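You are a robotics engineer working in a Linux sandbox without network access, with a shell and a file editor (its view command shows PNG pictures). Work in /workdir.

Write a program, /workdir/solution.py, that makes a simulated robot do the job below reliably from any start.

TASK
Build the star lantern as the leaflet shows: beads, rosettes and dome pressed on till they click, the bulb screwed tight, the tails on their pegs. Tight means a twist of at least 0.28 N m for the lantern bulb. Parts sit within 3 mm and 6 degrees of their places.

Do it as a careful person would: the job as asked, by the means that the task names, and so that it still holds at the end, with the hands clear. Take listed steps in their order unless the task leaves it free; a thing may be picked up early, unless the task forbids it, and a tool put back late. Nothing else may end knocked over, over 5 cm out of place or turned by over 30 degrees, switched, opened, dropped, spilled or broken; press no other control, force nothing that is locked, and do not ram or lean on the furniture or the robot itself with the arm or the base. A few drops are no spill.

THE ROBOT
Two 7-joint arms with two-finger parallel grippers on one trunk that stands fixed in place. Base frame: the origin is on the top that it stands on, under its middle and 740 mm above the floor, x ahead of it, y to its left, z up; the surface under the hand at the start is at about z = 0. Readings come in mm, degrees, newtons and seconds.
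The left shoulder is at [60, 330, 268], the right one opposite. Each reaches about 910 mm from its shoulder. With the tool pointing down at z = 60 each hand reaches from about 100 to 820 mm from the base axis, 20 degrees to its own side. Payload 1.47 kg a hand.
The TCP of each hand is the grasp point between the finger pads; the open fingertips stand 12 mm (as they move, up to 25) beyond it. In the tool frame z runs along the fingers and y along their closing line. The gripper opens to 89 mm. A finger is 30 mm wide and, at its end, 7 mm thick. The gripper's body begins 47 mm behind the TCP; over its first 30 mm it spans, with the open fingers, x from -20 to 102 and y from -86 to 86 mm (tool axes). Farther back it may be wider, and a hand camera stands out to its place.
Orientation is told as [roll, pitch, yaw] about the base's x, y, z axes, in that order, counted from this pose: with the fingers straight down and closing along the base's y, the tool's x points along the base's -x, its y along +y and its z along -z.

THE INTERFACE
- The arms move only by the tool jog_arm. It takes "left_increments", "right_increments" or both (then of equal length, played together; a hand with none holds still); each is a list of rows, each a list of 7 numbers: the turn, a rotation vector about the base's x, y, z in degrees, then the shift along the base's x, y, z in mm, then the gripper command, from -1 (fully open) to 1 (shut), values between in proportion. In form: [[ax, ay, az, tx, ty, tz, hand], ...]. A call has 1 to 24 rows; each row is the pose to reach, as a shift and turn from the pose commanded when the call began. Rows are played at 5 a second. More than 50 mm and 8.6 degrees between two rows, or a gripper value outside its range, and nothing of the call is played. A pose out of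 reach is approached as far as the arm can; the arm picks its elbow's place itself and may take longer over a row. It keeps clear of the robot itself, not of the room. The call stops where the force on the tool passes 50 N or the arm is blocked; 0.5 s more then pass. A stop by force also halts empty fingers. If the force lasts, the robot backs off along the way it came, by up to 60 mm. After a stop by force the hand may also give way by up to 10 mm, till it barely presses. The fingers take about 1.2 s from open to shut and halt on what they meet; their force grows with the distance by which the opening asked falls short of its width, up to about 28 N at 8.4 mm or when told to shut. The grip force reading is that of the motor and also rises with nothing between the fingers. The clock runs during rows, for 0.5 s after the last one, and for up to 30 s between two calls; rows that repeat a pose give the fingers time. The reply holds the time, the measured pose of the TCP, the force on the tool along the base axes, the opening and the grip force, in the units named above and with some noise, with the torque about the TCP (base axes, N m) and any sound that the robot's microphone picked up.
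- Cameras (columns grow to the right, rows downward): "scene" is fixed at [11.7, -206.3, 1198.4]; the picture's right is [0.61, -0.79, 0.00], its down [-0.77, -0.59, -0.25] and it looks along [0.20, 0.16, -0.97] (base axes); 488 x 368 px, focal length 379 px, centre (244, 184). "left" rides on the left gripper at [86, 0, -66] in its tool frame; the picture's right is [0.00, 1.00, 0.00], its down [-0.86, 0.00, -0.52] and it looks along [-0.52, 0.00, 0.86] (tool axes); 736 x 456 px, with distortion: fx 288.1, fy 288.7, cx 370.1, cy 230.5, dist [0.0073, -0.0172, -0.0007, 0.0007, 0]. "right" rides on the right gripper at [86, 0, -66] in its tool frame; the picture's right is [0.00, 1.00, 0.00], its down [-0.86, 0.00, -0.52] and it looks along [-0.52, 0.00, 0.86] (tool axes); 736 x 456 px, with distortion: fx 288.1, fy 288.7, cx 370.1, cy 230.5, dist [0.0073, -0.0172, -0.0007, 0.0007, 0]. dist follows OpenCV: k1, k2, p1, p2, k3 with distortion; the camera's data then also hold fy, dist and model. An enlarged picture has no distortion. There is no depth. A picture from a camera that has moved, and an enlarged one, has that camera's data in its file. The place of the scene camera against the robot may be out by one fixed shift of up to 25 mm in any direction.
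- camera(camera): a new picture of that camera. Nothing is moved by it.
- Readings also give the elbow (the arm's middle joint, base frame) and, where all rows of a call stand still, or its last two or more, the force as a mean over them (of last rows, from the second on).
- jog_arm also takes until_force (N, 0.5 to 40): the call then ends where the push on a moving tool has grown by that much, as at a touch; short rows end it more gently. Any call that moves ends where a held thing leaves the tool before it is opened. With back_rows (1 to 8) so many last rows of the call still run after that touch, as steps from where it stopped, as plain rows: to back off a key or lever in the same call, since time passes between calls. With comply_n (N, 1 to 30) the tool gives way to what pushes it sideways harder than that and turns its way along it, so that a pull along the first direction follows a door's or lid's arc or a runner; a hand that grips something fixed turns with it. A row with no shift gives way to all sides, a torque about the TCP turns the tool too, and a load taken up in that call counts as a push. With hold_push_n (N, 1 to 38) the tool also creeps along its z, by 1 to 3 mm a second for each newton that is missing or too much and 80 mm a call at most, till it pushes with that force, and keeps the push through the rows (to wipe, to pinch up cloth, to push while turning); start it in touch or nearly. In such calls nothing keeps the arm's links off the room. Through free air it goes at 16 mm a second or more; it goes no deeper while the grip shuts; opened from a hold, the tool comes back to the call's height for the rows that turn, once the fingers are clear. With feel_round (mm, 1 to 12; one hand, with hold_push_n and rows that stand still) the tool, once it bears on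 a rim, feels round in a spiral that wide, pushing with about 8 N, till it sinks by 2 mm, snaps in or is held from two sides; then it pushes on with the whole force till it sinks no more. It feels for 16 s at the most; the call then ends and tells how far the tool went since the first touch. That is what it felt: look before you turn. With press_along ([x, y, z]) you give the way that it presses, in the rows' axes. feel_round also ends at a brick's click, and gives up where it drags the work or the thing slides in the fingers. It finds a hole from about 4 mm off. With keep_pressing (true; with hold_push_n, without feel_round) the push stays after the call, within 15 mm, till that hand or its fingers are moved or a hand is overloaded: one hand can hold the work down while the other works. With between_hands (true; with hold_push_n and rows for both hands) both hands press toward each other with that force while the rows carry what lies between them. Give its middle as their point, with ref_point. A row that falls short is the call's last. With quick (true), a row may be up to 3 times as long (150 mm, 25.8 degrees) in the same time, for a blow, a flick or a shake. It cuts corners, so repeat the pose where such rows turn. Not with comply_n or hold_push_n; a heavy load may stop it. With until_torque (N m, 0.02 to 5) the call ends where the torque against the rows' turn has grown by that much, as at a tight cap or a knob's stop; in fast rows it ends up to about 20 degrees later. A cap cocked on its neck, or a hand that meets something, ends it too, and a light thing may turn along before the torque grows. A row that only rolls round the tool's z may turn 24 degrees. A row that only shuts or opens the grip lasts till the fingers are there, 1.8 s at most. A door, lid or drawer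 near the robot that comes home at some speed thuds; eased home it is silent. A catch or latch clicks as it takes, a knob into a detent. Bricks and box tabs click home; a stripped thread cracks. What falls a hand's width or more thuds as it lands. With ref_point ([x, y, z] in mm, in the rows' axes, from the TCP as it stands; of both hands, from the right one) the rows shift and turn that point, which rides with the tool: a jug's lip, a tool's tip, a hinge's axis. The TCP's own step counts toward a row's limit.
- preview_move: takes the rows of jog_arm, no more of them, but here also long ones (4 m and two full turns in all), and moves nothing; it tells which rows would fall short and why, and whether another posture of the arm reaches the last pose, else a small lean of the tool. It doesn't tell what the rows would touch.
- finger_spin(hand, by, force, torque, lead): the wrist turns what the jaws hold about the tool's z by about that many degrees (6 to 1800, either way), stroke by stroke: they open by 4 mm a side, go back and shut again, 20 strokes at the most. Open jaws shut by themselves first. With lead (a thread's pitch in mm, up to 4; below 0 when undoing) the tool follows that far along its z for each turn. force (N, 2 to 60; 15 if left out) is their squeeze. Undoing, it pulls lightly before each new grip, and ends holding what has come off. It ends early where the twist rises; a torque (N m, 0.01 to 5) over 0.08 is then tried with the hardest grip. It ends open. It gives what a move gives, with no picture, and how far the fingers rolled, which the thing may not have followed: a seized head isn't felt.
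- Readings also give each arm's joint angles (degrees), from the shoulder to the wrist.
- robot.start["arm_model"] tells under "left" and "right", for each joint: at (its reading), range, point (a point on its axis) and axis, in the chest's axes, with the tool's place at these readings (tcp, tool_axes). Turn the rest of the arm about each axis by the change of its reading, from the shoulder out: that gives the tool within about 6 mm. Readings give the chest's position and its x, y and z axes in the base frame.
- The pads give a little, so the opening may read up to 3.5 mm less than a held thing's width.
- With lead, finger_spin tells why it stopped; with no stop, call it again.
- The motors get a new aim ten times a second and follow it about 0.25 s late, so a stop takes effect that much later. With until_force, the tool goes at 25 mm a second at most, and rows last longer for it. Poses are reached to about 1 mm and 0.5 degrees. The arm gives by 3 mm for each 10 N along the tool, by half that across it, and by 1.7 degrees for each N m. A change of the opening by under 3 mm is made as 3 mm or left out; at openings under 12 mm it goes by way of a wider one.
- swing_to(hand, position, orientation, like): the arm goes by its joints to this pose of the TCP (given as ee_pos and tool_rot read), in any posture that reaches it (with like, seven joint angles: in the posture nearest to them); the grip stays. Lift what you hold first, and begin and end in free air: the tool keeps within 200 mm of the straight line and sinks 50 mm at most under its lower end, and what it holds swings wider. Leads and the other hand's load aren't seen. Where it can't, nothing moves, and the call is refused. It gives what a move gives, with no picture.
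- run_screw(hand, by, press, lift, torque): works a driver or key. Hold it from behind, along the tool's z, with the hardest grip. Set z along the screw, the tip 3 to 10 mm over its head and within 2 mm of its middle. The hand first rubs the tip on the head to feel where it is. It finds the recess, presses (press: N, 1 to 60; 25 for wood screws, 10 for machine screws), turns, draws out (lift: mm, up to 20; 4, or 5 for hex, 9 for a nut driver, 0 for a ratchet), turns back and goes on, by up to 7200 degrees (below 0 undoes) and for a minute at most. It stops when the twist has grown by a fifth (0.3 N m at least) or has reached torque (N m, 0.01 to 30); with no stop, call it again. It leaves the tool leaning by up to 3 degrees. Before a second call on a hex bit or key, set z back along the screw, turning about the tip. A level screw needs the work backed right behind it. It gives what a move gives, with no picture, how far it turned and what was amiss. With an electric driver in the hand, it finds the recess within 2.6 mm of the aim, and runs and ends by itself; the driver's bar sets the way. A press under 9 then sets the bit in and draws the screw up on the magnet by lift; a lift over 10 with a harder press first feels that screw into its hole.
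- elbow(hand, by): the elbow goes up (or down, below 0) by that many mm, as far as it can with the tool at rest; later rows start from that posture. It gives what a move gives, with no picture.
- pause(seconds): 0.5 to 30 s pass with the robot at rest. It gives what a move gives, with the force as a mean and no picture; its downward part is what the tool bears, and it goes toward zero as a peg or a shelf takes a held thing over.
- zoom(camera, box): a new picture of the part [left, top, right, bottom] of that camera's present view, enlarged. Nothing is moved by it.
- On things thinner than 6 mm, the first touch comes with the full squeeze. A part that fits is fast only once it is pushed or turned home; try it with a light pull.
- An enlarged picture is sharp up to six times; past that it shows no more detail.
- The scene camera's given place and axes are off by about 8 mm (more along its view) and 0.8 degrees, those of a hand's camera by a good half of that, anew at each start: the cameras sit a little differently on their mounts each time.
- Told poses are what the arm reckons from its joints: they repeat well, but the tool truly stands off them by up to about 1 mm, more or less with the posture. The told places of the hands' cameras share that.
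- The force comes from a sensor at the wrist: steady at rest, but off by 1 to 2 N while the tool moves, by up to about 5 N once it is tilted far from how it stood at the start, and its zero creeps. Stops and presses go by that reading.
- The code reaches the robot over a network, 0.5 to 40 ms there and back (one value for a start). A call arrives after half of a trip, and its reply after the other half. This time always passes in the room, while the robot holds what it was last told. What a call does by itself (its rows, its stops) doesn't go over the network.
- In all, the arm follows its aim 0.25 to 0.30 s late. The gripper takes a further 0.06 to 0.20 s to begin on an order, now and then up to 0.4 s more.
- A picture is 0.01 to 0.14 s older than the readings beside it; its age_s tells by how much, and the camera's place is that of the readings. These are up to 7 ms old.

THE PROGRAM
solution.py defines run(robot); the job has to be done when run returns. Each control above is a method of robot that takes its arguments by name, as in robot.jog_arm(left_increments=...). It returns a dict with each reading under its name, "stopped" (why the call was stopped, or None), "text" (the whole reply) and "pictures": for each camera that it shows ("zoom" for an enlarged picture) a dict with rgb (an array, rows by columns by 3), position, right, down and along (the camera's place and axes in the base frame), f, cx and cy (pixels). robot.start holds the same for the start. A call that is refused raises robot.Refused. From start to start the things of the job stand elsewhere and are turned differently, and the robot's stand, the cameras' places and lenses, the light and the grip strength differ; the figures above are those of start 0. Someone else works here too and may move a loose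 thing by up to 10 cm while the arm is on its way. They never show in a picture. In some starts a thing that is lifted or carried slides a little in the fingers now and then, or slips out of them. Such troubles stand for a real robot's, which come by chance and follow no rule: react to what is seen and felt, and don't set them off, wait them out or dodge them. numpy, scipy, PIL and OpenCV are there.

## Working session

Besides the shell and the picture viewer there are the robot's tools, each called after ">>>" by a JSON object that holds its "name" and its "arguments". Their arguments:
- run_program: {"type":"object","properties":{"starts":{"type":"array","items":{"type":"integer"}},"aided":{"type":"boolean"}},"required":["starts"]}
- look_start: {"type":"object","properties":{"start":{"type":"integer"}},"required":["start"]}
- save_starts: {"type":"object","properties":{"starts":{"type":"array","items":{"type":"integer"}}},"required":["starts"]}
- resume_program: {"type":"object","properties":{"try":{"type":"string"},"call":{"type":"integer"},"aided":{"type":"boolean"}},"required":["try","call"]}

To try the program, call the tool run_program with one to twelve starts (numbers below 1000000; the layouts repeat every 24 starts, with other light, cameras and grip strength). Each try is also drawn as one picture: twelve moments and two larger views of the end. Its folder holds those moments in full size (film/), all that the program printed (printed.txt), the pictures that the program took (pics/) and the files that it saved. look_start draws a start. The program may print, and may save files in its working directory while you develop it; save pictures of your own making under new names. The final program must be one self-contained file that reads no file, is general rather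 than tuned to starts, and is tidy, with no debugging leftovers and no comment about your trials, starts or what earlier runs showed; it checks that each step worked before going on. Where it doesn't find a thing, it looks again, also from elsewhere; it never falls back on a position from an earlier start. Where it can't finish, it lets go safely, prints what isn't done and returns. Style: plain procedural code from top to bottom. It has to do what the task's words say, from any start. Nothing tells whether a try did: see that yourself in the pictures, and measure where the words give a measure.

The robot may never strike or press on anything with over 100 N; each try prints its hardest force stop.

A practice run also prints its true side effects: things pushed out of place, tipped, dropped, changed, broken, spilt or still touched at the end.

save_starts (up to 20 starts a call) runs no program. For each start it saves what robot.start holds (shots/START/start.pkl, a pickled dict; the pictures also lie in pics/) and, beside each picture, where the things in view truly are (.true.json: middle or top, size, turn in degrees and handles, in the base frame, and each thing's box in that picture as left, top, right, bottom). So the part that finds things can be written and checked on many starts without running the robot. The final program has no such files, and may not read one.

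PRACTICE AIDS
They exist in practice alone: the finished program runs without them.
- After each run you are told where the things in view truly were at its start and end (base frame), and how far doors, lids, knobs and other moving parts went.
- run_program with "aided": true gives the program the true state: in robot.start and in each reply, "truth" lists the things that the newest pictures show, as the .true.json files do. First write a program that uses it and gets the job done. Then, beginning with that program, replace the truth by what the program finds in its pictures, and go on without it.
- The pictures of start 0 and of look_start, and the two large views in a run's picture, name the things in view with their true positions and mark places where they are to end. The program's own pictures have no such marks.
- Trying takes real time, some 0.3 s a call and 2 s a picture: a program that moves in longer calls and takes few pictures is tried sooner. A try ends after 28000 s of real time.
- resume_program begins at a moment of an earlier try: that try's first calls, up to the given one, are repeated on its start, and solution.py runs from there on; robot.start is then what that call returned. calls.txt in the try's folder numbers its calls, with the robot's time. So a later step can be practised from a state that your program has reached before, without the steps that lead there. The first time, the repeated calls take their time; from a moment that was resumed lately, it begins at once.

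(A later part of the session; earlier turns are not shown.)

```bash
cd /workdir && cat src/40_fit.py src/45_find.py
```

```text
# ---------------------------------------------------------------- fitting shapes to pictures

def outline(pic, kind, M):
    """Points of a thing that lie on its outline or round its holes, and the edge's normals there in the picture."""
    hulls = []
    for body in BODIES[kind]:
        uv = pixels(pic, apply(M, body))
        order = cv2.convexHull(uv.astype(np.float32), returnPoints=False)[:, 0]
        order = np.r_[order, order[0]]
        sides = np.diff(uv[order], axis=0)
        lengths = norm(sides, axis=1) + 1e-9
        hulls.append((body[order], uv[order[:-1]], sides[:, ::-1] * [1, -1] / lengths[:, None], lengths))
    step = sum(hull[3].sum() for hull in hulls) / 180
    points, normals = [], []
    for corners, _, outward, lengths in hulls:
        ends = np.r_[0, np.cumsum(lengths)]
        along = np.arange(step / 2, ends[-1], step)
        own = np.stack([np.interp(along, ends, corners[:, k]) for k in range(3)], -1)
        uv, free = pixels(pic, apply(M, own)), np.ones(len(own), bool)
        for other, starts, others_outward, _ in hulls:
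            if other is not corners:
                free &= ((uv[:, None] - starts) * others_outward).sum(2).max(1) > 2
        points.append(own[free])
        normals.append(outward[np.searchsorted(ends, along) - 1][free])
    ring = circle(np.arange(0, 360, 15))
    for x, z, radius in HOLES.get(kind, []) if inv(M)[2, 3] > 40 else []:
        points.append(radius * ring + [x, 0, z])
        normals.append(flat_normals(pic, M, points[-1], ring))
    return np.vstack(points), np.vstack(normals)


def flat_normals(pic, M, points, normals):
    """The normals in the picture of edges that lie level in a thing."""
    uv = pixels(pic, apply(M, points))
    across = (pixels(pic, apply(M, points + 0.1 * np.cross(normals, [0, 0, 1]))) - uv)[:, ::-1] * [1, -1]
    return across / (norm(across, axis=1)[:, None] + 1e-9)


def find_edges(image, seen, uv, normals, reach):
    """Along each normal, the offset to the best edge within reach: a drop in a grey image, any change in colours.

    Returns the offsets, where an edge was found, and where one could have been seen.
    """
    steps = np.arange(-reach - 3, reach + 3.01, 1 / 3)
    grid = uv[:, None] + normals[:, None] * steps[:, None]
    along = normals[:, None, ::-1] * [1, -1]
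    profile = sum(sample(image, grid + k * along) for k in (-1.2, 0, 1.2)) / 3
    slope = 3 * gaussian_filter1d(profile, 2.2, axis=1, order=1)
    slope, level = (norm(slope, axis=2), norm(profile, axis=2)) if image.ndim == 3 else (-slope, profile)
    before, here, after = slope[:, 8:-10], slope[:, 9:-9], slope[:, 10:-8]
    usable = sample(seen, grid[:, 9:-9]) > 0.99
    peaks = usable & (here > before) & (here >= after) & (here > 0.04 * level[:, 9:-9] + 0.001)
    best = (peaks * here * (1 - 0.6 * abs(steps[9:-9]) / reach)).argmax(1)
    a, b, c, found = (values[np.arange(len(uv)), best] for values in (before, here, after, peaks))
    return steps[9:-9][best] + (a - c) / np.where(found, a - 2 * b + c, 1) / 6, found, sample(seen, uv) > 0.99


def pull(pic, start, v, leeway, points, normals, offsets, tolerance):
    """Changes v so that the points, at the pose start @ from_vector(v), move by their offsets along their normals.

    `leeway` tells how far each entry of v is expected to be from zero.
    """
    def across(w):
        return (pixels(pic, apply(start @ from_vector(w), points)) * normals).sum(1)

    goal = across(v) + offsets
    noise = 0.06 * np.sqrt(len(points)) * pic["f"] / norm(start[:3, 3])
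    slopes = np.stack([(across(v + 0.01 * e) - across(v)) / 0.01 for e in np.eye(6)], 1)
    stiffness = np.diag(1 / np.square(leeway))
    for width in (3 * tolerance, 2 * tolerance, tolerance, tolerance):
        miss = goal - across(v)
        weighted = slopes.T / (1 + (miss / width) ** 2) ** 2 / noise ** 2
        v = v + np.linalg.solve(weighted @ slopes + stiffness, weighted @ miss - stiffness @ v)
    return v


def in_sight(job, pic, things=()):
    """The pixels hidden neither by the fingers nor by these things, and not at the picture's border."""
    seen = ~finger_mask(job, pic)
    to_camera = inv(camera_pose(job, pic))
    for thing in things:
        seen &= ~grown(shadow(pic, BODIES[thing["kind"]], to_camera @ thing["pose"]), 4)
    seen[:5] = seen[-5:] = seen[:, :5] = seen[:, -5:] = False
    return seen.astype(np.float32)


def search_outline(pic, seen, kind, start, rest, v, reach):
    """Of the changes within `reach` of v, the one that lays a thing's outline on the most edges.

    The thing's pose in the camera's frame is start @ from_vector(v) @ rest.
    """
    points, normals = (rows[::2] for rows in outline(pic, kind, start @ from_vector(v) @ rest))
    blur = max(1.0, max(reach[:3]) / 14 * pic["f"] / norm(start[:3, 3]))
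    image = cv2.GaussianBlur(np.log(pic["light"] + 0.004), (0, 0), blur)
    slopes = [blur * slope * seen[..., None] for slope in np.gradient(image, axis=(1, 0))]
    steps = [np.linspace(-r, r, count) if r else [0] for r, count in zip(reach, [21] * 3 + [9] * 3)]
    shifts, tried = np.array(list(itertools.product(*steps[:3]))), []
    for turn in itertools.product(*steps[3:]):
        turned = apply(from_vector(v + [0, 0, 0, *turn]) @ rest, points)
        uv = pixels(pic, apply(start, turned + shifts[:, None]))
        across = norm(sum(sample(slope, uv) * n[:, None] for slope, n in zip(slopes, normals.T)), axis=2)
        scores = np.tanh(across / 0.2).mean(1) - 0.02 * norm(shifts, axis=1) / max(reach[:3]) - 0.002 * norm(turn)
        tried.append((scores.max(), v + [*shifts[scores.argmax()], *turn]))
    return max(tried, key=lambda entry: entry[0])[1]


def fit_part(job, pic, kind, guess, reach, leeway, axes=None):
    """The pose of a thing near the guess, and the share of its outline that matches.

    `reach` tells how far to search and `leeway` how far to trust the guess, as shifts along and turns about the
    axes of the pose `axes`, or of the base.
    """
    eye, seen = camera_pose(job, pic), in_sight(job, pic)
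    middle = np.eye(4) if axes is None else axes.copy()
    middle[:3, 3] = apply(guess, [0, 0, height_of(kind) / 2])
    start, rest = inv(eye) @ middle, inv(middle) @ guess
    scale, v = pic["f"] / norm(start[:3, 3]), np.zeros(6)
    for share in (1, 0.3) if any(reach) else ():
        v = search_outline(pic, seen, kind, start, rest, v, share * np.array(reach))
    for span in (max(3.0, 0.8 * scale), max(3.0, 0.5 * scale), 2.5, 2.5):
        M = start @ from_vector(v) @ rest
        points, normals = outline(pic, kind, M)
        offsets, found, visible = find_edges(pic["light"], seen, pixels(pic, apply(M, points)), normals, span)
        if found.sum() < 15:
            return guess, 0.0
        v = pull(pic, start, v, leeway, apply(rest, points[found]), normals[found], offsets[found], span / 2)
    match = (found & visible & (abs(offsets) < max(1.0, 0.25 * scale))).sum() / max(visible.sum(), 40)
    return middle @ from_vector(v) @ rest, match


def fit_resting(job, pic, kind, guess, reach):
    """Fits a thing that can only have shifted, by up to `reach`, and turned a little on what it rests on."""
    turn = 0 if kind in ROUND and abs(guess[2, 2]) > 0.99 else 8
    return fit_part(job, pic, kind, guess, [reach, reach, 0, 0, 0, min(turn, reach)], [9, 9, 0.01, 0.01, 0.01, turn + 0.01])


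def fit_frame(job, pic, guess, leeway, reach=4.0, things=()):
    """The frame's pose as this picture shows it, and the share of its visible edges that match."""
    seen, image = in_sight(job, pic, things), pic["light"] @ np.float32([0.1, 0.3, 0.6])
    start, v = inv(camera_pose(job, pic)) @ guess, np.zeros(6)
    scale = pic["f"] / norm(start[:3, 3])
    for share in (1, 1, 0.5, 0.25, 0, 0):
        M, span = start @ from_vector(v), max(2.0, scale * reach * share)
        normals = flat_normals(pic, M, FRAME_POINTS, FRAME_NORMALS)
        offsets, found, visible = find_edges(image, seen, pixels(pic, apply(M, FRAME_POINTS)), normals, span)
        if found.sum() < 50:
            return guess, 0.0
        v = pull(pic, start, v, leeway, FRAME_POINTS[found], normals[found], offsets[found], span / 2.5)
    return guess @ from_vector(v), (found & visible & (abs(offsets) < 0.7)).sum() / max(visible.sum(), 120)


# ---------------------------------------------------------------- finding things

def find_frame(job, pic, things=()):
    """The frame's pose wherever it is in the picture, and how well it matches."""
    x, y = np.meshgrid(np.arange(-100, 900, 3), np.arange(-900, 900, 3), indexing="ij")
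    uv = pixels(pic, apply(inv(camera_pose(job, pic)), np.stack([x, y, 0 * x + 6], -1)))
    white = sample(colour_mask(pic, "frame"), uv)
    radius = np.hypot(*np.mgrid[-150:151:3, -150:151:3])
    ring = (abs(radius - 132) < 5) * 2.0 - (abs(radius - 132) < 10)
    best = cv2.filter2D(white, -1, ring, borderType=cv2.BORDER_CONSTANT).argmax()
    guesses = [pose(x.flat[best], y.flat[best], 0, yaw) for yaw in range(0, 36, 2)]
    spokes = np.vstack([r * circle(np.arange(18, 360, 36)) for r in range(55, 125, 5)])
    guess = max(guesses, key=lambda T: sample(white, (apply(T, spokes)[:, 1::-1] + [900, 100]) / 3).sum())
    return max((fit_frame(job, pic, guess @ pose(yaw=turn), [8, 8, 5, 0.7, 0.7, 4], 6, things)
                for turn in range(0, 360, 36)), key=lambda fit: fit[1])


def match_blob(job, pic, kind, blob, seen, rest):
    """The pose, resting this way, at which a thing covers a patch of pixels best, and the overlap."""
    bodies = [BULB_TOP] if kind == "bulb" and tilt(rest) < 10 else BODIES[kind]
    to_camera, corners = inv(camera_pose(job, pic)), apply(rest, np.vstack(bodies))
    middle = (corners.max(0) + corners.min(0)) / 2
    aim = point_at(job, pic, np.argwhere(blob).mean(0)[::-1], middle[2])
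    tried = []
    for yaw in [0] if kind in ROUND and abs(rest[2, 2]) > 0.99 else range(0, 360, 10):
        T = pose(*aim, yaw) @ pose(*-middle) @ rest
        for _ in range(3):
            cover = shadow(pic, bodies, to_camera @ T) & seen
            tried.append((T, (cover & blob).sum() / (cover | blob).sum()))
            if tried[-1][1] < 0.3:
                break
            T = pose(*aim - point_at(job, pic, np.argwhere(cover).mean(0)[::-1], middle[2])) @ T
    return max(tried, key=lambda entry: entry[1])


def find_things(job, pic, kind):
    """The loose things of this kind that the picture shows."""
    seen, eye = in_sight(job, pic) > 0, camera_pose(job, pic)
    ground = colour_mask(pic, "wood")
    count, labels, boxes, middles = cv2.connectedComponentsWithStats(np.uint8(colour_mask(pic, kind) & seen))
    found = []
    for k in np.flatnonzero(boxes[1:, 4] > 40) + 1:
        place = point_at(job, pic, middles[k], 10)
        if norm(place - eye[:3, 3]) > 800:
            continue
        if not 0.3 < boxes[k, 4] / max(1, shadow(pic, BODIES[kind], inv(eye) @ pose(*place[:2])).sum()) < 2.5:
            continue
        left, top = (boxes[k, :2] - boxes[k, 2:4].max()).clip(0)
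        right, bottom = boxes[k, :2] + 2 * boxes[k, 2:4].max()
        window = np.s_[top:bottom, left:right]
        part = dict(pic, hue=pic["hue"][window], cx=pic["cx"] - left, cy=pic["cy"] - top)
        blob = binary_fill_holes(labels[window] == k)
        around = grown(blob, 8) & ~grown(blob, 3) & seen[window]
        if ground[window][around].sum() < 0.5 * around.sum():
            continue
        T, overlap = match_blob(job, part, kind, blob, seen[window], np.eye(4))
        if overlap > 0.5:
            T, match = fit_resting(job, pic, kind, T, 0 if kind in ROUND else 6)
            shown = sample(seen, pixels(pic, apply(inv(eye) @ T, outline(pic, kind, inv(eye) @ T)[0]))).mean()
            steep = eye[2, 3] / norm(place - eye[:3, 3])
            found.append({"kind": kind, "pose": T, "score": overlap * match * shown * steep ** 0.5, "seat": None})
    return found


def gather_things(job, pics, kind):
    """The things of this kind that the pictures agree on, the surest first."""
    groups = []
    for thing in sorted((thing for pic in pics for thing in find_things(job, pic, kind)), key=lambda t: -t["score"]):
        group = next((group for group in groups if apart(group["pose"], thing["pose"]) < 1.2 * radius_of(kind) + 6), None)
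        if group:
            group["score"] += thing["score"]
        else:
            groups.append(thing)
    for group, pic in itertools.product(groups, pics):
        uv = pixels(pic, apply(inv(camera_pose(job, pic)) @ group["pose"], [BODIES[kind][0].mean(0)]))
        group["score"] -= 0.4 * sample(~colour_mask(pic, "clutter"), uv)[0]
    return sorted((group for group in groups if group["score"] > 0), key=lambda group: -group["score"])
```

```bash
cd /workdir && cat src/50_room.py src/60_move.py
```

```text
# ---------------------------------------------------------------- the room to move in

CELL = 2.5
CORNER = np.array([-150.0, -1100.0])
GRID = np.stack(np.meshgrid(np.arange(440), np.arange(880), indexing="ij"), -1) * CELL + CORNER
SHOULDERS = {"left": np.array([60.0, 330.0, 268.0]), "right": np.array([60.0, -330.0, 268.0])}
SIDES = {"left": 1, "right": -1}
WRIST = 246.6       # from the TCP
MARGINS = (0, 2.5, 7.5, 20)


def find_leaflet(job, pics):
    """The middle of the leaflet's foot: where its outline has the most paper inside and the least outside."""
    def border(by):
        t = np.linspace(-1, 1, 12)[:, None]
        square = np.vstack([[0, 0, s] + t * [0, 1, 0] for s in (1, -1)] + [[0, s, 0] + t * [0, 0, 1] for s in (1, -1)])
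        return apply(pose(pitch=30), square * [0, 212 + by, 151 + by] + [0, 0, 151])

    best = pose(500)
    for step, counts in ((25, (12, 32, 1)), (8, (4, 4, 4)), (3, (3, 3, 2))):
        guesses = [best @ from_vector([step * i, step * j, 0, 0, 0, step * k / 3])
                   for i, j, k in itertools.product(*(range(-n, n + 1) for n in counts))]
        points = np.array([apply(T, np.vstack([border(-1.5 * step), border(1.5 * step)])) for T in guesses])
        scores = 0
        for pic in pics:
            paper = (2 * colour_mask(pic, "paper") - 1) * in_sight(job, pic)
            inside, outside = np.hsplit(sample(paper, pixels(pic, apply(inv(camera_pose(job, pic)), points))), 2)
            scores += ((inside > 0.5) & (outside < -0.5)).sum(1) - (inside < -0.5).sum(1)
        best = guesses[scores.argmax()]
    return best


def map_clutter(job, pics):
    """The heights of the leaflet and of all else that most pictures show as neither bare table nor a known thing."""
    cells, views = GRID[::2, ::2], []
    for pic in pics:
        to_camera = inv(camera_pose(job, pic))
        known = grown(shadow(pic, known_bodies(job), to_camera), 6)
        masks = np.dstack([np.ones(known.shape), colour_mask(pic, "clutter") & ~known]) * in_sight(job, pic)[..., None]
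        views.append((pic, to_camera, masks))
    heights, standing = np.zeros(cells.shape[:2], np.float32), np.ones(cells.shape[:2], bool)
    for z in (4, 12, 20, 30, 42):
        points = np.dstack([cells, np.full(heights.shape, z)])
        votes = sum(sample(masks, pixels(pic, apply(to_camera, points))) for pic, to_camera, masks in views)
        standing = (votes[..., 1] >= 0.7 * votes[..., 0]) & grown(standing, 2)
        heights[standing] = z + 6
    heights = cv2.resize(heights, GRID.shape[1::-1], interpolation=cv2.INTER_NEAREST)
    behind, aside, _ = np.moveaxis(apply(inv(find_leaflet(job, pics)), np.dstack([GRID, heights])), 2, 0)
    return np.maximum(heights, np.float32((behind + 5) * 1.73 * (behind < 160) * (abs(aside) < 215)))


def known_bodies(job, without=None):
    bodies = [] if job["frame"] is None else [apply(job["frame"], body) for body in FRAME_BODIES]
    return bodies + [apply(thing["pose"], body) for thing in job["things"] if thing is not without
                     for body in BODIES[thing["kind"]]]


def footprint(corners):
    """The cells of the map under a convex body."""
    cells = np.zeros(GRID.shape[:2], np.uint8)
    hull = cv2.convexHull(np.int32(np.round((corners[:, 1::-1] - CORNER[::-1]) / CELL * 4)))
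    return cv2.fillConvexPoly(cells, hull, 1, shift=2) > 0


def height_maps(job, without=None):
    """How high things stand over each cell of the table, once for each of the MARGINS kept round them."""
    columns = [lathe((radius, 400)) + [x, y, 0] for x, y, radius in ((0, 0, 35), (60, 330, 45), (60, -330, 45))]
    heights = job["clutter"].copy()
    for body in columns + known_bodies(job, without):
        np.maximum(heights, body[:, 2].max(), out=heights, where=footprint(body))
    return [cv2.dilate(heights, disc(int(margin / CELL))) for margin in MARGINS]


def clearance(heights, points):
    """The least height of these points over the map; below 0 where one of them is inside something."""
    i, j = np.round((points[..., :2].reshape(-1, 2) - CORNER) / CELL).astype(int).T
    return (points[..., 2].ravel() - heights[i.clip(0, len(heights) - 1), j.clip(0, heights.shape[1] - 1)]).min()


def hand_points(width):
    """Points on the underside of a hand at this opening, in the hand's frame."""
    tip = finger_length(width)
    fingers = [[x, s * (width / 2 + y), z - tip] for x in np.linspace(-15, 15, 7) for s in (1, -1)
               for y, z in ((0, 0), (3.5, 0), (7, 0), (14, 19), (22, 38), (35, 55))]
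    body = [[x, y, 47] for x in np.linspace(-102, 20, 7) for y in np.linspace(-86, 86, 9)]
    return np.vstack([fingers, body, lathe((50, 130), (55, 230))[::4]])


def crowding(maps, points):
    """What it costs to put these points where they are: 100 and more if they hit something."""
    depths = [max(0, -clearance(heights, points)) for heights in maps]
    return sum(weight * (1 + depth / 20) for weight, depth in zip((100, 20, 6, 1.5), depths) if depth > 0)


def arm_state(hand, H):
    """The wrist's bearing, distance and height from the shoulder, and the hand's twist against that bearing."""
    wrist = apply(H, [0, 0, WRIST]) - SHOULDERS[hand]
    return np.array([heading(wrist), norm(wrist[:2]), wrist[2], (heading(H[:, 1]) - 90 - heading(wrist)) % 360])


def reach_margin(hand, H):
    """How far this pose of the hand is inside the arm's range; below 0 if it is outside."""
    bearing, out, up, twist = arm_state(hand, H)
    return min(out - 208, 630 - np.hypot(out - 76, up), 168 - abs(twist - 180),
               3 * (SIDES[hand] * bearing + (87 if out > 240 else 100)), 135 - SIDES[hand] * bearing)


def way_between(hand, A, B, tuck):
    """Poses from A to B at height 0, round the shoulder and within the wrist's range, drawn in by `tuck` halfway."""
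    ends = np.array([arm_state(hand, H) for H in (A, B)])
    wrists = ends[:, 1:2] * circle(ends[:, 0])
    leans = np.array([to_vector(pose(yaw=-end[0] - end[3]) @ H)[3:] for end, H in zip(ends, (A, B))])
    count = int(max(norm(wrists[1] - wrists[0]) / 30, abs(ends[1] - ends[0])[[0, 3]].max() / 7)) + 2
    way = []
    for share in np.linspace(0, 1, count):
        weights = np.array([1 - share, share])
        bearing, _, _, twist = weights @ ends
        out = max(norm(weights @ wrists) - tuck * np.sqrt(4 * weights.prod()), min(215, *ends[:, 1]))
        H = pose(*SHOULDERS[hand] + out * circle(bearing), bearing + twist) @ from_vector([0, 0, 0, *weights @ leans])
        way.append(at_height(H @ pose(z=-WRIST), 0))
    return way


def best_way(maps, hand, A, B, points):
    """The way from A to B on which these points of the hand and its load need the least height, and that height."""
    options = []
    for tuck in (0, 50, 110, 200):
        way = way_between(hand, A, B, tuck)
        swept = np.array([apply(H, points) for H in way])
        beside = [-clearance(maps[-1], swept[k]) for k in (0, -1)]
        height = 12 - clearance(maps[-1 if max(beside) < 150 else 0], swept)
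        options.append((max(height, min(A[2, 3], B[2, 3])) + tuck / 4, way, height))
    return min(options, key=lambda option: option[0])[1:]


# ---------------------------------------------------------------- moving and looking

def other(hand):
    return "left" if hand == "right" else "right"


def hand_pose(job, hand):
    """The hand's frame has its origin at the TCP, z up from the fingers and the camera toward -x."""
    roll, pitch, yaw = job["read"][hand + "_tool_rot"]
    return pose(*job["read"][hand + "_ee_pos"], yaw, pitch, roll)


def opening(job, hand):
    return job["read"][hand + "_width"]


def move(job, hand, goals, width=None, step=40.0, **options):
    """Takes the hand through these poses, with the fingers asked to this width. Returns why it stopped, if it did."""
    if width is not None:
        job["grip"][hand] = float(np.clip(1 - 2 * width / 89, -1, 1))
    way = [hand_pose(job, hand)]
    for goal in goals:
        last = way[-1]
        change = to_vector(inv(last) @ goal)
        count = int(max(norm(change[:3]) / step, norm(change[3:]) / 8)) + 1
        way += [last @ from_vector(change * k / count) for k in range(1, count + 1)]
    way.append(way[-1])
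    for first in range(1, len(way), 20):
        here = hand_pose(job, hand)
        rows = [[*to_vector(H @ inv(here))[3:].tolist(), *(H - here)[:3, 3].tolist(), job["grip"][hand]]
                for H in way[first:first + 20]]
        job["read"] = job["robot"].jog_arm(**{hand + "_increments": rows}, **options)
        if job["read"]["stopped"]:
            return job["read"]["stopped"]
    return None


def set_fingers(job, hand, width):
    job["grip"][hand] = float(np.clip(1 - 2 * width / 89, -1, 1))
    job["read"] = job["robot"].jog_arm(**{hand + "_increments": [[0] * 6 + [job["grip"][hand]]] * 3})


def polar(hand, bearing, out, z):
    """The upright hand at this place round its shoulder, the bearing counted outward, with the camera outermost."""
    bearing = SIDES[hand] * bearing
    return pose(*(SHOULDERS[hand] + out * circle(bearing))[:2], z, bearing + 180)


def swing(job, hand, H):
    """Swings the arm to this upright pose of the hand, elbow up."""
    bearing, out, up, twist = arm_state(hand, H)
    span, upper, fore = np.hypot(out - 76, up), 297.7, 351.2
    shoulder = 79.8 - heading([out - 76, up]) - np.degrees(np.arccos((upper ** 2 + span ** 2 - fore ** 2) / (2 * upper * span)))
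    elbow = 202.9 - np.degrees(np.arccos((upper ** 2 + fore ** 2 - span ** 2) / (2 * upper * fore)))
    joints = [-SIDES[hand] * bearing, shoulder, 0, elbow, 0, 180 - shoulder - elbow, SIDES[hand] * (twist - 180)]
    job["read"] = job["robot"].swing_to(hand=hand, position=H[:3, 3].tolist(), like=[float(q) for q in joints],
                                        orientation=[0, 0, float(heading(H[:, 0]))])


def park(job, hand):
    rest = polar(hand, 70, 330, 330)
    if norm((hand_pose(job, hand) - rest)[:3, 3]) > 20:
        travel(job, hand, rest, width=89)
        swing(job, hand, rest)


def travel(job, hand, goal, width=None, load=None):
    """Takes the hand, with the thing that it carries, up over what is in the way, across and down to the goal."""
    here, points = hand_pose(job, hand), hand_points(opening(job, hand))
    if load:
        points = np.vstack([points, apply(load["held"], np.vstack(BODIES[load["kind"]]))])
    else:
        points = np.vstack([points, hand_points(30)])
    way, height = best_way(height_maps(job, load), hand, here, goal, points)
    heights = np.linspace(here[2, 3], goal[2, 3], len(way)).clip(min(height, 360))
    return move(job, hand, [*map(at_height, way, heights), goal], width)


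def photo(job, hand):
    pic = job["robot"].camera(camera=hand)["pictures"][hand]
    return prepared(pic, hand, opening(job, hand), job["white"][hand])


def close_up(job, pic, kind, T):
    """An enlarged picture of the thing at T, from where the wide picture was just taken."""
    hand = pic["hand"]
    uv = pixels(pic, apply(inv(camera_pose(job, pic)) @ T, np.vstack(BODIES[kind])))
    size = np.array(pic["hue"].shape[::-1])
    box = size * np.clip(((1.25 * np.ptp(uv, axis=0) + 25) / size).max(), 0.2, 0.9)
    corner = np.clip((uv.min(0) + uv.max(0) - box) / 2, 0, size - box)
    reply = job["robot"].zoom(camera=hand, box=[int(v) for v in (*corner, *corner + box)])
    return prepared(reply["pictures"]["zoom"], hand, opening(job, hand), job["white"][hand])


def viewpoints(job, hand, target, distance):
    """Poses from which this hand's camera sees the target, each with its cost, the cheapest first."""
    maps, points, found = height_maps(job), hand_points(89), []
    for yaw, (pitch, slant) in itertools.product(range(0, 360, 15), ((0, 15), (-10, 35), (-25, 50))):
        eye = apply(pose(*target, yaw, -slant), [0, 0, distance])
        H = pose(*eye, yaw, pitch) @ pose(*-(DOWN @ MOUNT)[:3, 3])
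        if reach_margin(hand, H) > 5:
            found.append((20 * crowding(maps, apply(H, points)) - pitch, H))
    return sorted(found, key=lambda view: view[0])
```

```bash
cd /workdir && cat src/70_survey.py src/75_plan.py src/80_work.py src/90_run.py; cat mk.sh dev/dbg.py sl.sh
```

```text
# ---------------------------------------------------------------- the survey

def look_around(job, bearings, out):
    """Pictures of the whole table from both hands."""
    pics = []
    for hand in SIDES:
        park(job, other(hand))
        for bearing in bearings:
            travel(job, hand, polar(hand, bearing, out, 330), width=89)
            pics.append(photo(job, hand))
    return pics


def frame_white(job, pic, T):
    """The colour of the white frame in this picture, against what it is under even light."""
    uv = pixels(pic, apply(inv(camera_pose(job, pic)) @ T, FRAME_POINTS - 4.5 * FRAME_NORMALS))
    colour = np.median(sample(pic["rgb"], uv[sample(in_sight(job, pic), uv) > 0.9]), 0)
    return colour / colour.mean() / [1.04, 1.02, 0.94]


def calibrate(job, pics):
    """Finds from pictures of the frame where it lies and how each camera truly sits on its hand.

    Returns by how many mm the pictures still disagree.
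    """
    fits = [(pic, *find_frame(job, pic)) for pic in pics]
    fits = [(pic, T) for pic, T, match in fits if match > 0.8]
    if {pic["hand"] for pic, _ in fits} != set(SIDES):
        return np.inf
    fits = [(pic, turned_like(T, fits[0][1])) for pic, T in fits]
    turn = max(range(0, 360, 72), key=lambda turn: sum(
        fit_frame(job, pic, T @ pose(yaw=turn), [2, 2, 2, 0.3, 0.3, 1], 1)[1] for pic, T in fits))
    fits = [(pic, T @ pose(yaw=turn)) for pic, T in fits]
    for hand in SIDES:
        job["white"][hand] = np.median([frame_white(job, pic, T) for pic, T in fits if pic["hand"] == hand], 0)
    sights = [(pic, inv(camera_pose(job, pic)) @ T) for pic, T in fits]

    def gaps(v):
        fix = {"left": from_vector(v[4:10]), "right": from_vector(v[10:])}
        return np.array([to_vector(inv(pose(*v[:4])) @ pic["told"] @ fix[pic["hand"]] @ M) * [1, 1, 1, 3, 3, 3]
                         * (250 / norm(M[:3, 3])) ** 1.5 for pic, M in sights])

    start = np.r_[fits[0][1][:2, 3], 0, heading(fits[0][1][:, 0]), np.zeros(12)]
    stiffness = np.r_[0, 0, 0.3, 0, [0.08, 0.08, 0.08, 0.6, 0.6, 0.6] * 2]
    v = least_squares(lambda v: np.r_[gaps(v).ravel(), stiffness * v], start, loss="soft_l1", f_scale=0.5).x
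    job["frame"], job["fix"] = pose(*v[:4]), {"left": from_vector(v[4:10]), "right": from_vector(v[10:])}
    log("calib", v, norm(gaps(v)[:, :3], axis=1))
    return norm(gaps(v)[:, :3], axis=1).max()


def turned_like(T, known):
    """Of the five poses at which the frame looks alike but for its tabs, the one turned most like the known one."""
    return T @ pose(yaw=72 * round(heading((inv(T) @ known)[:, 0]) / 72))


def frame_pictures(job):
    """Close pictures of the frame from several sides, by both hands."""
    pics = []
    for hand in reversed(SIDES):
        park(job, other(hand))
        views, chosen = viewpoints(job, hand, job["frame"][:3, 3], 260), []
        for cost, H in views:
            if cost < 60 and len(chosen) < 3 and all(norm(to_vector(inv(H) @ C)[3:]) > 80 for C in chosen):
                chosen.append(H)
        for H in sorted(chosen, key=lambda H: arm_state(hand, H)[3]):
            travel(job, hand, H, width=89)
            pics.append(photo(job, hand))
    return pics


def survey(job):
    """Finds the frame, the cameras' true places, the parts and all else on the table."""
    for hand in SIDES:
        move(job, hand, [at_height(hand_pose(job, hand), 360)], 89)
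    for hand in sorted(SIDES, key=lambda hand: -SIDES[hand] * hand_pose(job, hand)[1, 3]):
        swing(job, hand, polar(hand, 70, 330, 345))
    pics = look_around(job, (90, 45, 0, -45), 450)
    job["frame"], match = max((find_frame(job, pic) for pic in pics), key=lambda fit: fit[1])
    job["clutter"] = map_clutter(job, pics)
    pics += frame_pictures(job)
    calibrate(job, pics)
    pics = [prepared(pic, pic["hand"], pic["width"], job["white"][pic["hand"]]) for pic in pics]
    job["things"] = [thing for kind, count in COUNTS.items() for thing in gather_things(job, pics, kind)[:count]]
    job["clutter"] = map_clutter(job, pics)
    return pics


# ---------------------------------------------------------------- choosing grips

LEANS = np.array([0, 7, -7, 14, -14, 21, -21, 28, -28, 36, 44])


def grip_pose(kind, turn, lean):
    """The hand's pose in the frame of the part that it holds."""
    along, height, width = GRIPS[kind]
    slant = np.radians(lean)
    return (pose(along, 0, height + 13 * abs(np.sin(slant)), turn) @ pose(-4 * np.sin(slant), pitch=lean)
            @ pose(z=finger_length(width)))


def turns_of(kind):
    return range(0, 360, 15 if kind in ROUND else 180)


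def grip_costs(maps, kind, T, headroom):
    """What it costs to hold a part that is at T, by hand, lean and turn; infinite where the arm can't."""
    points = hand_points(GRIPS[kind][2] + 12)
    costs = np.full((2, len(LEANS), len(turns_of(kind))), np.inf)
    for (j, lean), (k, turn) in itertools.product(enumerate(LEANS), enumerate(turns_of(kind))):
        H = T @ grip_pose(kind, turn, lean)
        for i, hand in enumerate(SIDES):
            margin = min(reach_margin(hand, H), reach_margin(hand, raised(H, headroom)))
            if margin > 0:
                costs[i, j, k] = (crowding(maps, apply(H, points)) + 20 / (margin + 5) + (lean / 10) ** 2
                                  + abs(arm_state(hand, H)[3] - 180) / 200)
    return costs


def best_grip(kind, taking, leaving):
    """The cheapest way to take a part and to leave it: its cost, the hand, and the grip at either end."""
    total = taking[..., :, None] + leaving[..., None, :]
    if kind not in ROUND:
        total = np.where(np.eye(total.shape[-1]), total, np.inf)
    i, j, first, second = np.unravel_index(total.argmin(), total.shape)
    return total.min(), list(SIDES)[i], *(grip_pose(kind, turns_of(kind)[k], LEANS[j]) for k in (first, second))


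def free_spots(maps, kind, near):
    """Places on the table with room for a part and the fingers round it, the nearest first."""
    room = cv2.distanceTransform(np.uint8(maps[0] == 0), cv2.DIST_L2, 5) * CELL
    spots = GRID[::4, ::4][room[::4, ::4] > min(radius_of(kind) + 30, 75)]
    chosen = []
    for spot in spots[norm(spots - near[:2, 3], axis=1).argsort()]:
        if all(norm(spot - earlier) > 70 for earlier in chosen):
            chosen.append(spot)
    return chosen


def plan(job, kind):
    """The next move of a part of this kind: straight to a seat or, where no hand does that well, to a better spot."""
    loose = [thing for thing in job["things"] if thing["kind"] == kind and thing["seat"] is None]
    taken = [thing["seat"] for thing in job["things"] if thing["kind"] == kind]
    upright = (LEANS[:, None] / 6) ** 2 + np.where(abs(LEANS[:, None]) > 15, np.inf, 0)
    maps = height_maps(job)
    takings = [(thing, grip_costs(height_maps(job, thing), kind, thing["pose"], 70)) for thing in loose]
    seatings = [(k, upright + grip_costs(maps, kind, job["frame"] @ seat, 50))
                for k, seat in enumerate(SEATS[kind]) if k not in taken]
    options = [(*best_grip(kind, taking, seating), thing, k, None)
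               for (thing, taking), (k, seating) in itertools.product(takings, seatings)]
    detour = 8
    floor = min(taking.min() for _, taking in takings) + min(seating.min() for _, seating in seatings) + detour
    for spot in free_spots(maps, kind, job["frame"])[:16]:
        if min(option[0] for option in options) < floor + 6:
            break
        for yaw in [0] if kind in ROUND else range(0, 360, 20):
            T = pose(*spot, 0, yaw) @ pose(-np.vstack(BODIES[kind])[:, 0].mean())
            there = grip_costs(maps, kind, T, 70)
            onward = detour + min(best_grip(kind, there, seating)[0] for _, seating in seatings)
            options += [(*best_grip(kind, taking + onward, there), thing, None, T) for thing, taking in takings]
    return dict(zip(("cost", "hand", "taking", "leaving", "thing", "seat", "spot"), min(options, key=lambda o: o[0])))


# ---------------------------------------------------------------- handling parts

def seen_hand(pic):
    """The hand's pose as its camera's told place has it."""
    return pic["told"] @ inv(DOWN @ MOUNT)


def check_place(job, hand, thing):
    """Looks whether a loose thing is still where it was, and notes exactly where. Returns whether it is."""
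    pic, kind = photo(job, hand), thing["kind"]
    T, match = fit_resting(job, pic, kind, thing["pose"], 16)
    log("check", kind, to_vector(inv(thing["pose"]) @ T), match)
    if match < 0.4:
        return False
    thing["pose"] = pose(*T[:2, 3], 0, heading(T[:, 0]))
    return True


def fit_held(job, pic, thing, reach, up):
    kind, H = thing["kind"], seen_hand(pic)
    guess = H @ thing["held"]
    leeway = [3, 0.5, up, 0.5, 2, 0.01 if kind in ROUND else 1]
    T, match = fit_part(job, close_up(job, pic, kind, guess), kind, guess, [reach, 0, reach * (up > 1), 0, 8, 0], leeway, H)
    log("held", kind, H[:3, :3].T @ (T - guess)[:3, 3], "tilt", tilt(T), match)
    thing["pose"], thing["held"] = T, inv(H) @ T


def pick(job, hand, thing, grip):
    kind = thing["kind"]
    width = GRIPS[kind][2]
    travel(job, hand, raised(thing["pose"] @ grip, 70), width + 16)
    if not check_place(job, hand, thing):
        return False
    H = thing["pose"] @ grip
    move(job, hand, [raised(H, height_of(kind) - GRIPS[kind][1] + 8)])
    if move(job, hand, [H], until_force=6):
        return False
    set_fingers(job, hand, 0)
    thing["held"] = inv(grip)
    return True


def measure(job, hand, thing, up=0.7):
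    pic = photo(job, hand)
    fit_held(job, pic, thing, 5, up)
    frame, frame_match = fit_frame(job, pic, job["frame"], [3, 3, 1, 0.2, 0.2, 1], 4, job["things"])
    log("frame", to_vector(inv(job["frame"]) @ frame), frame_match)
    job["frame"] = pose(*frame[:2, 3], 0, heading(frame[:, 0]))
    return frame


def new_job(robot):
    return {"robot": robot, "read": robot.start, "frame": None, "things": [],
            "clutter": np.zeros(GRID.shape[:2], np.float32), "grip": dict.fromkeys(SIDES, -1.0),
            "fix": dict.fromkeys(SIDES, np.eye(4)), "white": dict.fromkeys(SIDES, 1.0)}


#!/bin/sh
# mk.sh [extra files]: development build with logging
cd /workdir; cat src/*.py dev/dbg.py "$@" > solution.py; python3 -m py_compile solution.py
import pickle as _pk, time as _tm
np.set_printoptions(precision=2,suppress=True,linewidth=200)
_L=[]
def log(*a):
    if not _L: _L.append(open('log.txt','w'))
    print(*[round(float(x),2) if isinstance(x,(float,np.floating)) else x for x in a],file=_L[0],flush=True)
def slim(pic): return {k:v for k,v in pic.items() if k not in('light','hue','sat','val','masks','fingers')}
def dump(job,name,**more): _pk.dump(dict({k:v for k,v in job.items() if k not in('robot','read')},**more),open(name+'.pkl','wb'))
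class Spy:
    def __init__(s,robot): s.r=robot; s.start=robot.start; s.Refused=robot.Refused; s.n=0
    def __getattr__(s,name):
        def f(**kw):
            s.n+=1
            try: r=getattr(s.r,name)(**kw)
            except s.Refused as e:
                log('   #',s.n,name,'REFUSED',e); raise
            if name in('camera','zoom'): log('   #',s.n,name); return r
            h=kw.get('hand') or ('left' if 'left_increments' in kw else 'right')
            if h+'_ee_pos' not in r: log('   #',s.n,name,r['text'][:150]); return r
            extra=[l for l in r['text'].split('\n') if l and 'joints allow' not in l and not l.startswith(('left_','right_','time_s','chest'))]
            log('   #',s.n,'t%.0f'%r['time_s'],name[:6],h[0],{k:v for k,v in kw.items() if 'incr' not in k and k not in('hand','like','position','orientation')} or '',r[h+'_ee_pos'],r[h+'_tool_rot'],'F',r[h+'_wrist_force'],'w',r[h+'_width'],r[h+'_finger_force'],'J',np.int32(r[h+'_joint angles'])[[0,1,2,4]],' | '.join(extra).replace('the force on the tool changed by as much as was asked','FORCE')[:400])
            return r
        return f
#!/bin/sh
# short log
grep -v 'camera$\|zoom$' $1/log.txt | sed 's/   # //; s/jog_ar //; s/J \[[^]]*\]//; s/\] \[[^]]*\] F/] F/; s/, / /g; s/  */ /g'
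```

```bash
cd /workdir && cat dev/lib.py dev/xc.py dev/x2.py dev/x4.py dev/t10.py dev/t6.py dev/mkjob.py dev/mont.py dev/x1.py; ls runs
```

```text
import glob,pickle,sys,json
sys.path.insert(0,'/workdir/dev')
exec(compile(''.join(open(f).read() for f in sorted(glob.glob('/workdir/src/*.py'))),'SRC','exec'))
from mont import mont
from cam import load
np.set_printoptions(precision=2,suppress=True,linewidth=170)
def draw(job,pic,kind,T,im=None,col=(0,255,0)):
    if im is None: im=(255*(pic['rgb'][:,:,::-1]/255)**.8).astype(np.uint8).copy()
    M=inv(camera_pose(job,pic))@T
    P=FRAME_POINTS if kind=='frame' else np.vstack([outline(pic,kind,M)[0]]+[r*circle(np.arange(0,360,20))+[x,0,z] for x,z,r in HOLES.get(kind,[])])
    for u,v in np.clip(pixels(pic,apply(M,P)),-100,2000): cv2.circle(im,(int(round(u)),int(round(v))),1,col,-1)
    return im
KN={'lantern frame':'frame','red star point':'point','blue collar':'collar','pink lantern tail':'tail','yellow bead':'bead','green rosette':'rosette'}
def truth_list(t):
    out={}
    for x in t:
        k=KN.get(x['name'],'bulb' if 'bulb' in x['name'] else 'dome' if 'dome' in x['name'] else x['name'])
        T=pose(*x['centre'][:2],0,x['yaw'])@{'frame':pose(0,2.5),'point':pose(-4.3),'tail':pose(-38)}.get(k,np.eye(4))
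        out[(k,*x['centre'])]={'kind':k,'pose':T}
    return list(out.values())
def survey_data(s):
    d=glob.glob(f'/workdir/runs/00[78]_start{s}')[0]
    fs=[f for f in sorted(glob.glob(d+'/pics/*.png')) if 'scene' not in f][:10]
    return [prepared(load(f),'left' if 'left' in f else 'right',89) for f in fs],truth_list(pickle.load(open(d+'/truth.pkl','rb')))
def log(*a): pass
def begin(robot):
    job=new_job(Spy(robot)); job.update(JOB)
    for hand in SIDES: move(job, hand, [at_height(hand_pose(job, hand), 360)], 89)
    for hand in ('right','left'): swing(job, hand, polar(hand, 70, 330, 330))
    return job
def near(job,kind,x,y): return min((t for t in job['things'] if t['kind']==kind),key=lambda t:apart(t['pose'],pose(x,y)))
def bring(job,hand,thing,k,off=(0,0)):
    kind=thing['kind']; seat=SEATS[kind][k]
    a=grip_costs(height_maps(job,thing),kind,thing['pose'],70); b=grip_costs(height_maps(job),kind,job['frame']@seat,50)
    a[list(SIDES).index(other(hand))]=np.inf; a[:,1:]=np.inf
    c,_,G,G2=best_grip(kind,a,b); log('BRING',kind,k,c,off)
    assert pick(job,hand,thing,G)
    up = ENTRIES[kind] - seat[2, 3]
    travel(job, hand, raised(job["frame"] @ seat @ G2, up + 4), load=thing)
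    frame = measure(job, hand, thing)
    T = thing["pose"]; goal = frame @ seat
    goal = pose(*goal[:3, 3], heading((T if kind in ROUND else goal)[:, 0]))
    H = goal @ inv(pose(*T[:3, 3], heading(T[:, 0]))) @ hand_pose(job, hand)
    log("goal", H[:3, 3])
    move(job, hand, [raised(H@pose(*off), up + 3)])
    move(job, hand, [raised(H@pose(*off), -4)], until_force=3)
    log("touch", (hand_pose(job, hand) - H)[:3, 3])
    return H
def let_go(job,hand,thing,k):
    kind=thing['kind']; seat=SEATS[kind][k]
    frame = measure(job, hand, thing, 3)
    log("seated", to_vector(inv(frame @ seat) @ thing["pose"])[:3])
    thing["seat"], thing["pose"] = k, job["frame"] @ seat
    set_fingers(job, hand, GRIPS[kind][2] + 12)
    move(job, hand, [raised(hand_pose(job, hand), 55)])
def still(job,h,n=3,dz=0,**kw):
    job['read']=job['robot'].jog_arm(**{h+'_increments':[[0,0,0,0,0,dz,job['grip'][h]]]*n},**kw); return job['read'][h+'_wrist_force'][2]
def place(job, step):
    hand, thing = step["hand"], step["thing"]; kind = thing["kind"]
    if step["seat"] is None:
        H = step["spot"] @ step["leaving"]
        travel(job, hand, raised(H, 10), load=thing)
        move(job, hand, [raised(H, -4)], until_force=3)
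        thing["pose"] = step["spot"]
    else:
        seat = SEATS[kind][step["seat"]]
        up = ENTRIES[kind] - seat[2, 3]
        travel(job, hand, raised(job["frame"] @ seat @ step["leaving"], up + 6), load=thing)
        for k in range(2):
            frame = measure(job, hand, thing)
            T = thing["pose"]; goal = frame @ seat
            flat = pose(*T[:3, 3], heading(T[:, 0]))
            goal = pose(*goal[:3, 3], heading((T if kind in ROUND else goal)[:, 0]))
            log("off", to_vector(inv(goal) @ T))
            H = goal @ inv(flat) @ hand_pose(job, hand)
            if k == 0: move(job, hand, [raised(H, up + 3)])
        log("goal", H[:3, 3])
        move(job, hand, [raised(H, -4)], until_force=3)
        log("touch", (hand_pose(job, hand) - H)[:3, 3])
        if kind == "bulb": return False
        if kind in ("bead", "rosette", "dome"):
            move(job, hand, [raised(H, -15)], until_force=28)
            log("press", (hand_pose(job, hand) - H)[:3, 3])
        frame = measure(job, hand, thing)
        log("seated", to_vector(inv(frame @ seat) @ thing["pose"]))
        thing["seat"], thing["pose"] = step["seat"], job["frame"] @ seat
    set_fingers(job, hand, GRIPS[kind][2] + 12)
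    move(job, hand, [raised(hand_pose(job, hand), 45)])
    return True

def run(robot):
    job=new_job(Spy(robot))
    survey(job)
    for kind in COUNTS:
        for n in range(12):
            if not [t for t in job["things"] if t["kind"]==kind and t["seat"] is None]: break
            step=plan(job,kind)
            log("PLAN",kind,step["cost"],step["hand"],step["thing"]["pose"][:2,3],"lean",tilt(step["taking"]),"seat",step["seat"],None if step["spot"] is None else step["spot"][:2,3])
            if step["cost"]>1e3: break
            park(job,other(step["hand"]))
            if not pick(job,step["hand"],step["thing"],step["taking"]): return
            if not place(job,step):
                dump(job,'job',step=step); return
def run(robot):
    job=begin(robot); h='right'
    t=near(job,'point',346,34); bring(job,h,t,2,(1.8,0)); still(job,h,hold_push_n=8,feel_round=3); let_go(job,h,t,2)
    for kind,xy,k in (('bead',(451,-364),2),('rosette',(477,-252),1)):
        t=near(job,kind,*xy); bring(job,h,t,k)
        for i in range(20):
            if still(job,h,dz=-1.3)>30: break
        still(job,h,dz=8)
        for i in range(5):
            if still(job,h,dz=1.5)<-6: break
        let_go(job,h,t,k)
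    for kind,xy,k in (('bead',(470,-463),1),('rosette',(420,-495),2)):
        t=near(job,kind,*xy); bring(job,h,t,k,(1.5,1.2))
        still(job,h,hold_push_n=25,feel_round=3)
        still(job,h)
        let_go(job,h,t,k)
    t=near(job,'bulb',0,0); bring(job,h,t,0)
    dump(job,'job')
    for i in range(4):
        job['read']=job['robot'].finger_spin(hand=h,by=300,force=20,torque=0.07,lead=3)
        measure(job,h,t,3)
from lib import *
job=pickle.load(open('/workdir/runs/014_start0/job.pkl','rb'))
job['things']=[t for t in job['things'] if t['kind']=='point']
maps=height_maps(job)
print([grip_costs(maps,'bead',job['frame']@s,50).min() for s in SEATS['bead']], grip_costs(maps,'bead',pose(471,-460),50).min())
for f in sorted(glob.glob('/workdir/runs/013_*')):
    s=int(f.split('start')[1]); tr=truth_list(pickle.load(open(glob.glob(f'/workdir/runs/00[78]_start{s+24}')[0]+'/truth.pkl','rb')))
    job=pickle.load(open(f+'/survey.pkl','rb')); pics=[prepared(p,p['hand'],p['width'],job['white'][p['hand']]) for p in job.pop('pics')]
    T=[t for kind, count in COUNTS.items() for t in gather_things(job, pics, kind)[:count]]
    print(s,[t['kind'][0]+'%.0f'%min([apart(t['pose'],u['pose']) for u in T if u['kind']==t['kind']]) for t in tr])
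from lib import *
import time
ims=[]
for f in sys.argv[1:]:
    job=pickle.load(open(f+'/survey.pkl','rb')); pics=[prepared(p,p['hand'],p['width'],job['white'][p['hand']]) for p in job['pics']]
    job['things']=[]; line=f[5:]
    for kind,n in COUNTS.items():
        G=gather_things(job,pics,kind); job['things']+=G[:n]
        line+=' %s %s/%s'%(kind[:2],'%.1f'%G[n-1]['score'] if len(G)>=n else 'NONE','%.1f%s'%(G[n]['score'],G[n]['pose'][:2,3].round()) if len(G)>n else '-')
    print(line)
    h=map_clutter(job,pics)
    im=cv2.applyColorMap(np.uint8(255*np.sqrt(h/350)),cv2.COLORMAP_JET); im[h==0]=0
    for b in known_bodies(job): m=footprint(b); im[m&grown(~m,1)]=255
    ims.append(im[::-1,::-1][40:420,20:-120].copy())
mont(ims,min(2,len(ims)),'/workdir/pics/a.png',.8)
from lib import *
f=sys.argv[1]
job=pickle.load(open(f+'/survey.pkl','rb')); pics=[prepared(p,p['hand'],p['width'],job['white'][p['hand']]) for p in job.pop('pics')]
job['things']=[]
job["things"] = [thing for kind, count in COUNTS.items() for thing in gather_things(job, pics, kind)[:count]]
job["clutter"] = map_clutter(job, pics)
import zlib,base64
open(sys.argv[2],'w').write('import zlib,base64\nJOB=_pk.loads(zlib.decompress(base64.b64decode(%r)))\n'%base64.b64encode(zlib.compress(pickle.dumps(dict(job,clutter=np.round(job['clutter']))))))
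import sys,cv2,numpy as np
def mont(ims,cols,out,scale=1):
    ims=[cv2.imread(i) if isinstance(i,str) else i for i in ims]
    ims=[cv2.resize(i,None,fx=scale,fy=scale,interpolation=cv2.INTER_AREA if scale<1 else cv2.INTER_CUBIC) for i in ims]
    h=max(i.shape[0] for i in ims);w=max(i.shape[1] for i in ims)
    rows=(len(ims)+cols-1)//cols
    M=np.zeros((rows*h,cols*w,3),np.uint8)
    for k,i in enumerate(ims):
        if i.ndim==2: i=cv2.cvtColor(i,cv2.COLOR_GRAY2BGR)
        M[k//cols*h:k//cols*h+i.shape[0],k%cols*w:k%cols*w+i.shape[1]]=i
    cv2.imwrite(out,M)
if __name__=='__main__':
    mont(sys.argv[4:],int(sys.argv[2]),sys.argv[1],float(sys.argv[3]))
def run(robot):
    job=new_job(Spy(robot))
    pics=survey(job)
    dump(job,'survey',pics=[slim(p) for p in pics])
002_start1
004_start0
005_start0
006_start0
006_start22
007_start24
007_start25
007_start26
007_start27
007_start28
007_start29
007_start30
007_start31
007_start32
007_start33
007_start34
007_start35
008_start36
008_start37
008_start38
008_start39
008_start40
008_start41
008_start42
008_start43
008_start44
008_start45
008_start46
008_start47
009_start14
010_start14
011_start0
012_start0
013_start0
013_start14
013_start19
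013_start22
013_start6
013_start8
014_start0
015_start0
016_start0
```

View /workdir/start0/pics/000_scene.png

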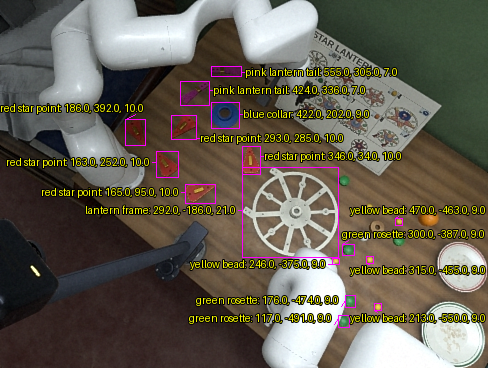

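```bash
cd /workdir && ls pics runs/002_start1/pics runs/004_start0/pics runs/016_start0 | head -100; ./sl.sh runs/016_start0 | tail -32 | cut -c1-330
```

```text
pics:
a.png
b.png
c.png
d.png
m1.png
m2.png

runs/002_start1/pics:
000_left.json
000_left.png
000_right.json
000_right.png
000_scene.json
000_scene.png

runs/004_start0/pics:
000_left.json
000_left.png
000_right.json
000_right.png
000_scene.json
000_scene.png
002_left.json
002_left.png
004_left.json
004_left.png
005_zoom.json
005_zoom.png
008_left.json
008_left.png
010_right.json
010_right.png

runs/016_start0:
calls.txt
film
film.png
job.pkl
log.txt
pics
printed.txt
solution.py
117 t183 r {'hold_push_n': 25 'feel_round': 3} [290.8 -95.0 33.9] F [2.3 0.7 8.2] w 33.2 28.1 the right tool went since the first touch: [1.4 -2.2 0.0]
118 t184 r [290.8 -94.9 33.9] F [2.2 0.6 8.3] w 33.2 28.1 
held rosette [-0.68 0.03 0.97] tilt 0.35 0.81
frame [-0.25 1.76 0.36 0.01 -0.13 -0.21] 0.91
seated [-0.05 0.55 2. ]
121 t186 r [290.8 -95.0 34.0] F [0.1 0.0 0.0] w 46.0 0.0 
122 t188 r [287.7 -97.2 85.8] F [-0.1 0.0 0.0] w 46.0 0.1 
BRING bulb 0 0.51 (0 0)
123 t192 r [355.8 -396.3 113.7] F [-0.2 0.0 0.0] w 43.2 0.1 
check bulb [-0.97 -0.99 0. 0. -0. 0. ] 0.9
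125 t192 r [354.8 -397.0 78.9] F [-0.4 -0.3 0.2] w 43.2 0.0 
126 t195 r {'until_force': 6} [355.3 -397.1 43.6] F [-0.3 0.0 0.3] w 43.2 0.0 
127 t196 r [355.3 -397.1 43.6] F [-0.5 -0.1 0.3] w 26.8 28.5 
128 t199 r [297.5 -192.5 89.2] F [-0.1 0.1 -0.1] w 26.8 27.7 
held bulb [-0.3 0.02 0.57] tilt 0.31 0.99
frame [ 0.85 -0.84 0.41 -0.01 -0.13 0.2 ] 0.98
goal [ 296.6 -191.23 71.56]
131 t200 r [297.0 -191.8 86.7] F [-0.1 -0.1 -0.3] w 26.8 27.7 
132 t202 r {'until_force': 3} [296.7 -190.7 76.8] F [0.3 -0.5 0.6] w 26.8 27.9 stopped in row 1 (right hand): FORCE; the commanded pose now lies on the row's line as far along as the tool got
touch [0.1 0.53 5.24]
133 t221 finger r {'by': 300 'force': 20 'torque': 0.07 'lead': 3} [297.5 -191.2 74.2] F [-0.1 -0.2 0.0] w 40.8 0.1 fingers rolled: 300.0 | strokes: 3
held bulb [0.63 0.21 0.47] tilt 0.25 0.79
frame [ 0.12 -0.3 0.26 -0.22 -0.2 -2.75] 0.97
136 t248 finger r {'by': 300 'force': 20 'torque': 0.07 'lead': 3} [297.6 -191.6 70.8] F [0.2 -0.3 0.1] w 40.4 0.2 fingers rolled: 300.0 | strokes: 3
held bulb [ 1.43 -0.36 -0.32] tilt 0.7 0.62
frame [-0.52 0.34 0.61 -0.08 -0.24 -1.24] 0.95
139 t285 finger r {'by': 300 'force': 20 'torque': 0.07 'lead': 3} [296.8 -192.1 68.2] F [0.3 -0.1 0.2] w 40.4 0.1 fingers rolled: 272.0 | strokes: 5 | stopped: the twist at the wrist rose to the torque asked for
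held bulb [-1.32 0.18 2.05] tilt 0.34 0.89
frame [ 1.11 1.22 0.58 0.02 -0.15 -1.9 ] 0.94
142 t297 finger r {'by': 300 'force': 20 'torque': 0.07 'lead': 3} [296.9 -192.5 68.1] F [0.3 -0.2 0.3] w 40.4 0.0 fingers rolled: 0.0 | strokes: 2 | stopped: the twist at the wrist rose to the torque asked for
held bulb [-0.13 0.05 0.05] tilt 0.21 0.86
frame [ 0.06 0.62 0.7 0.03 -0.14 -1.8 ] 0.91
```

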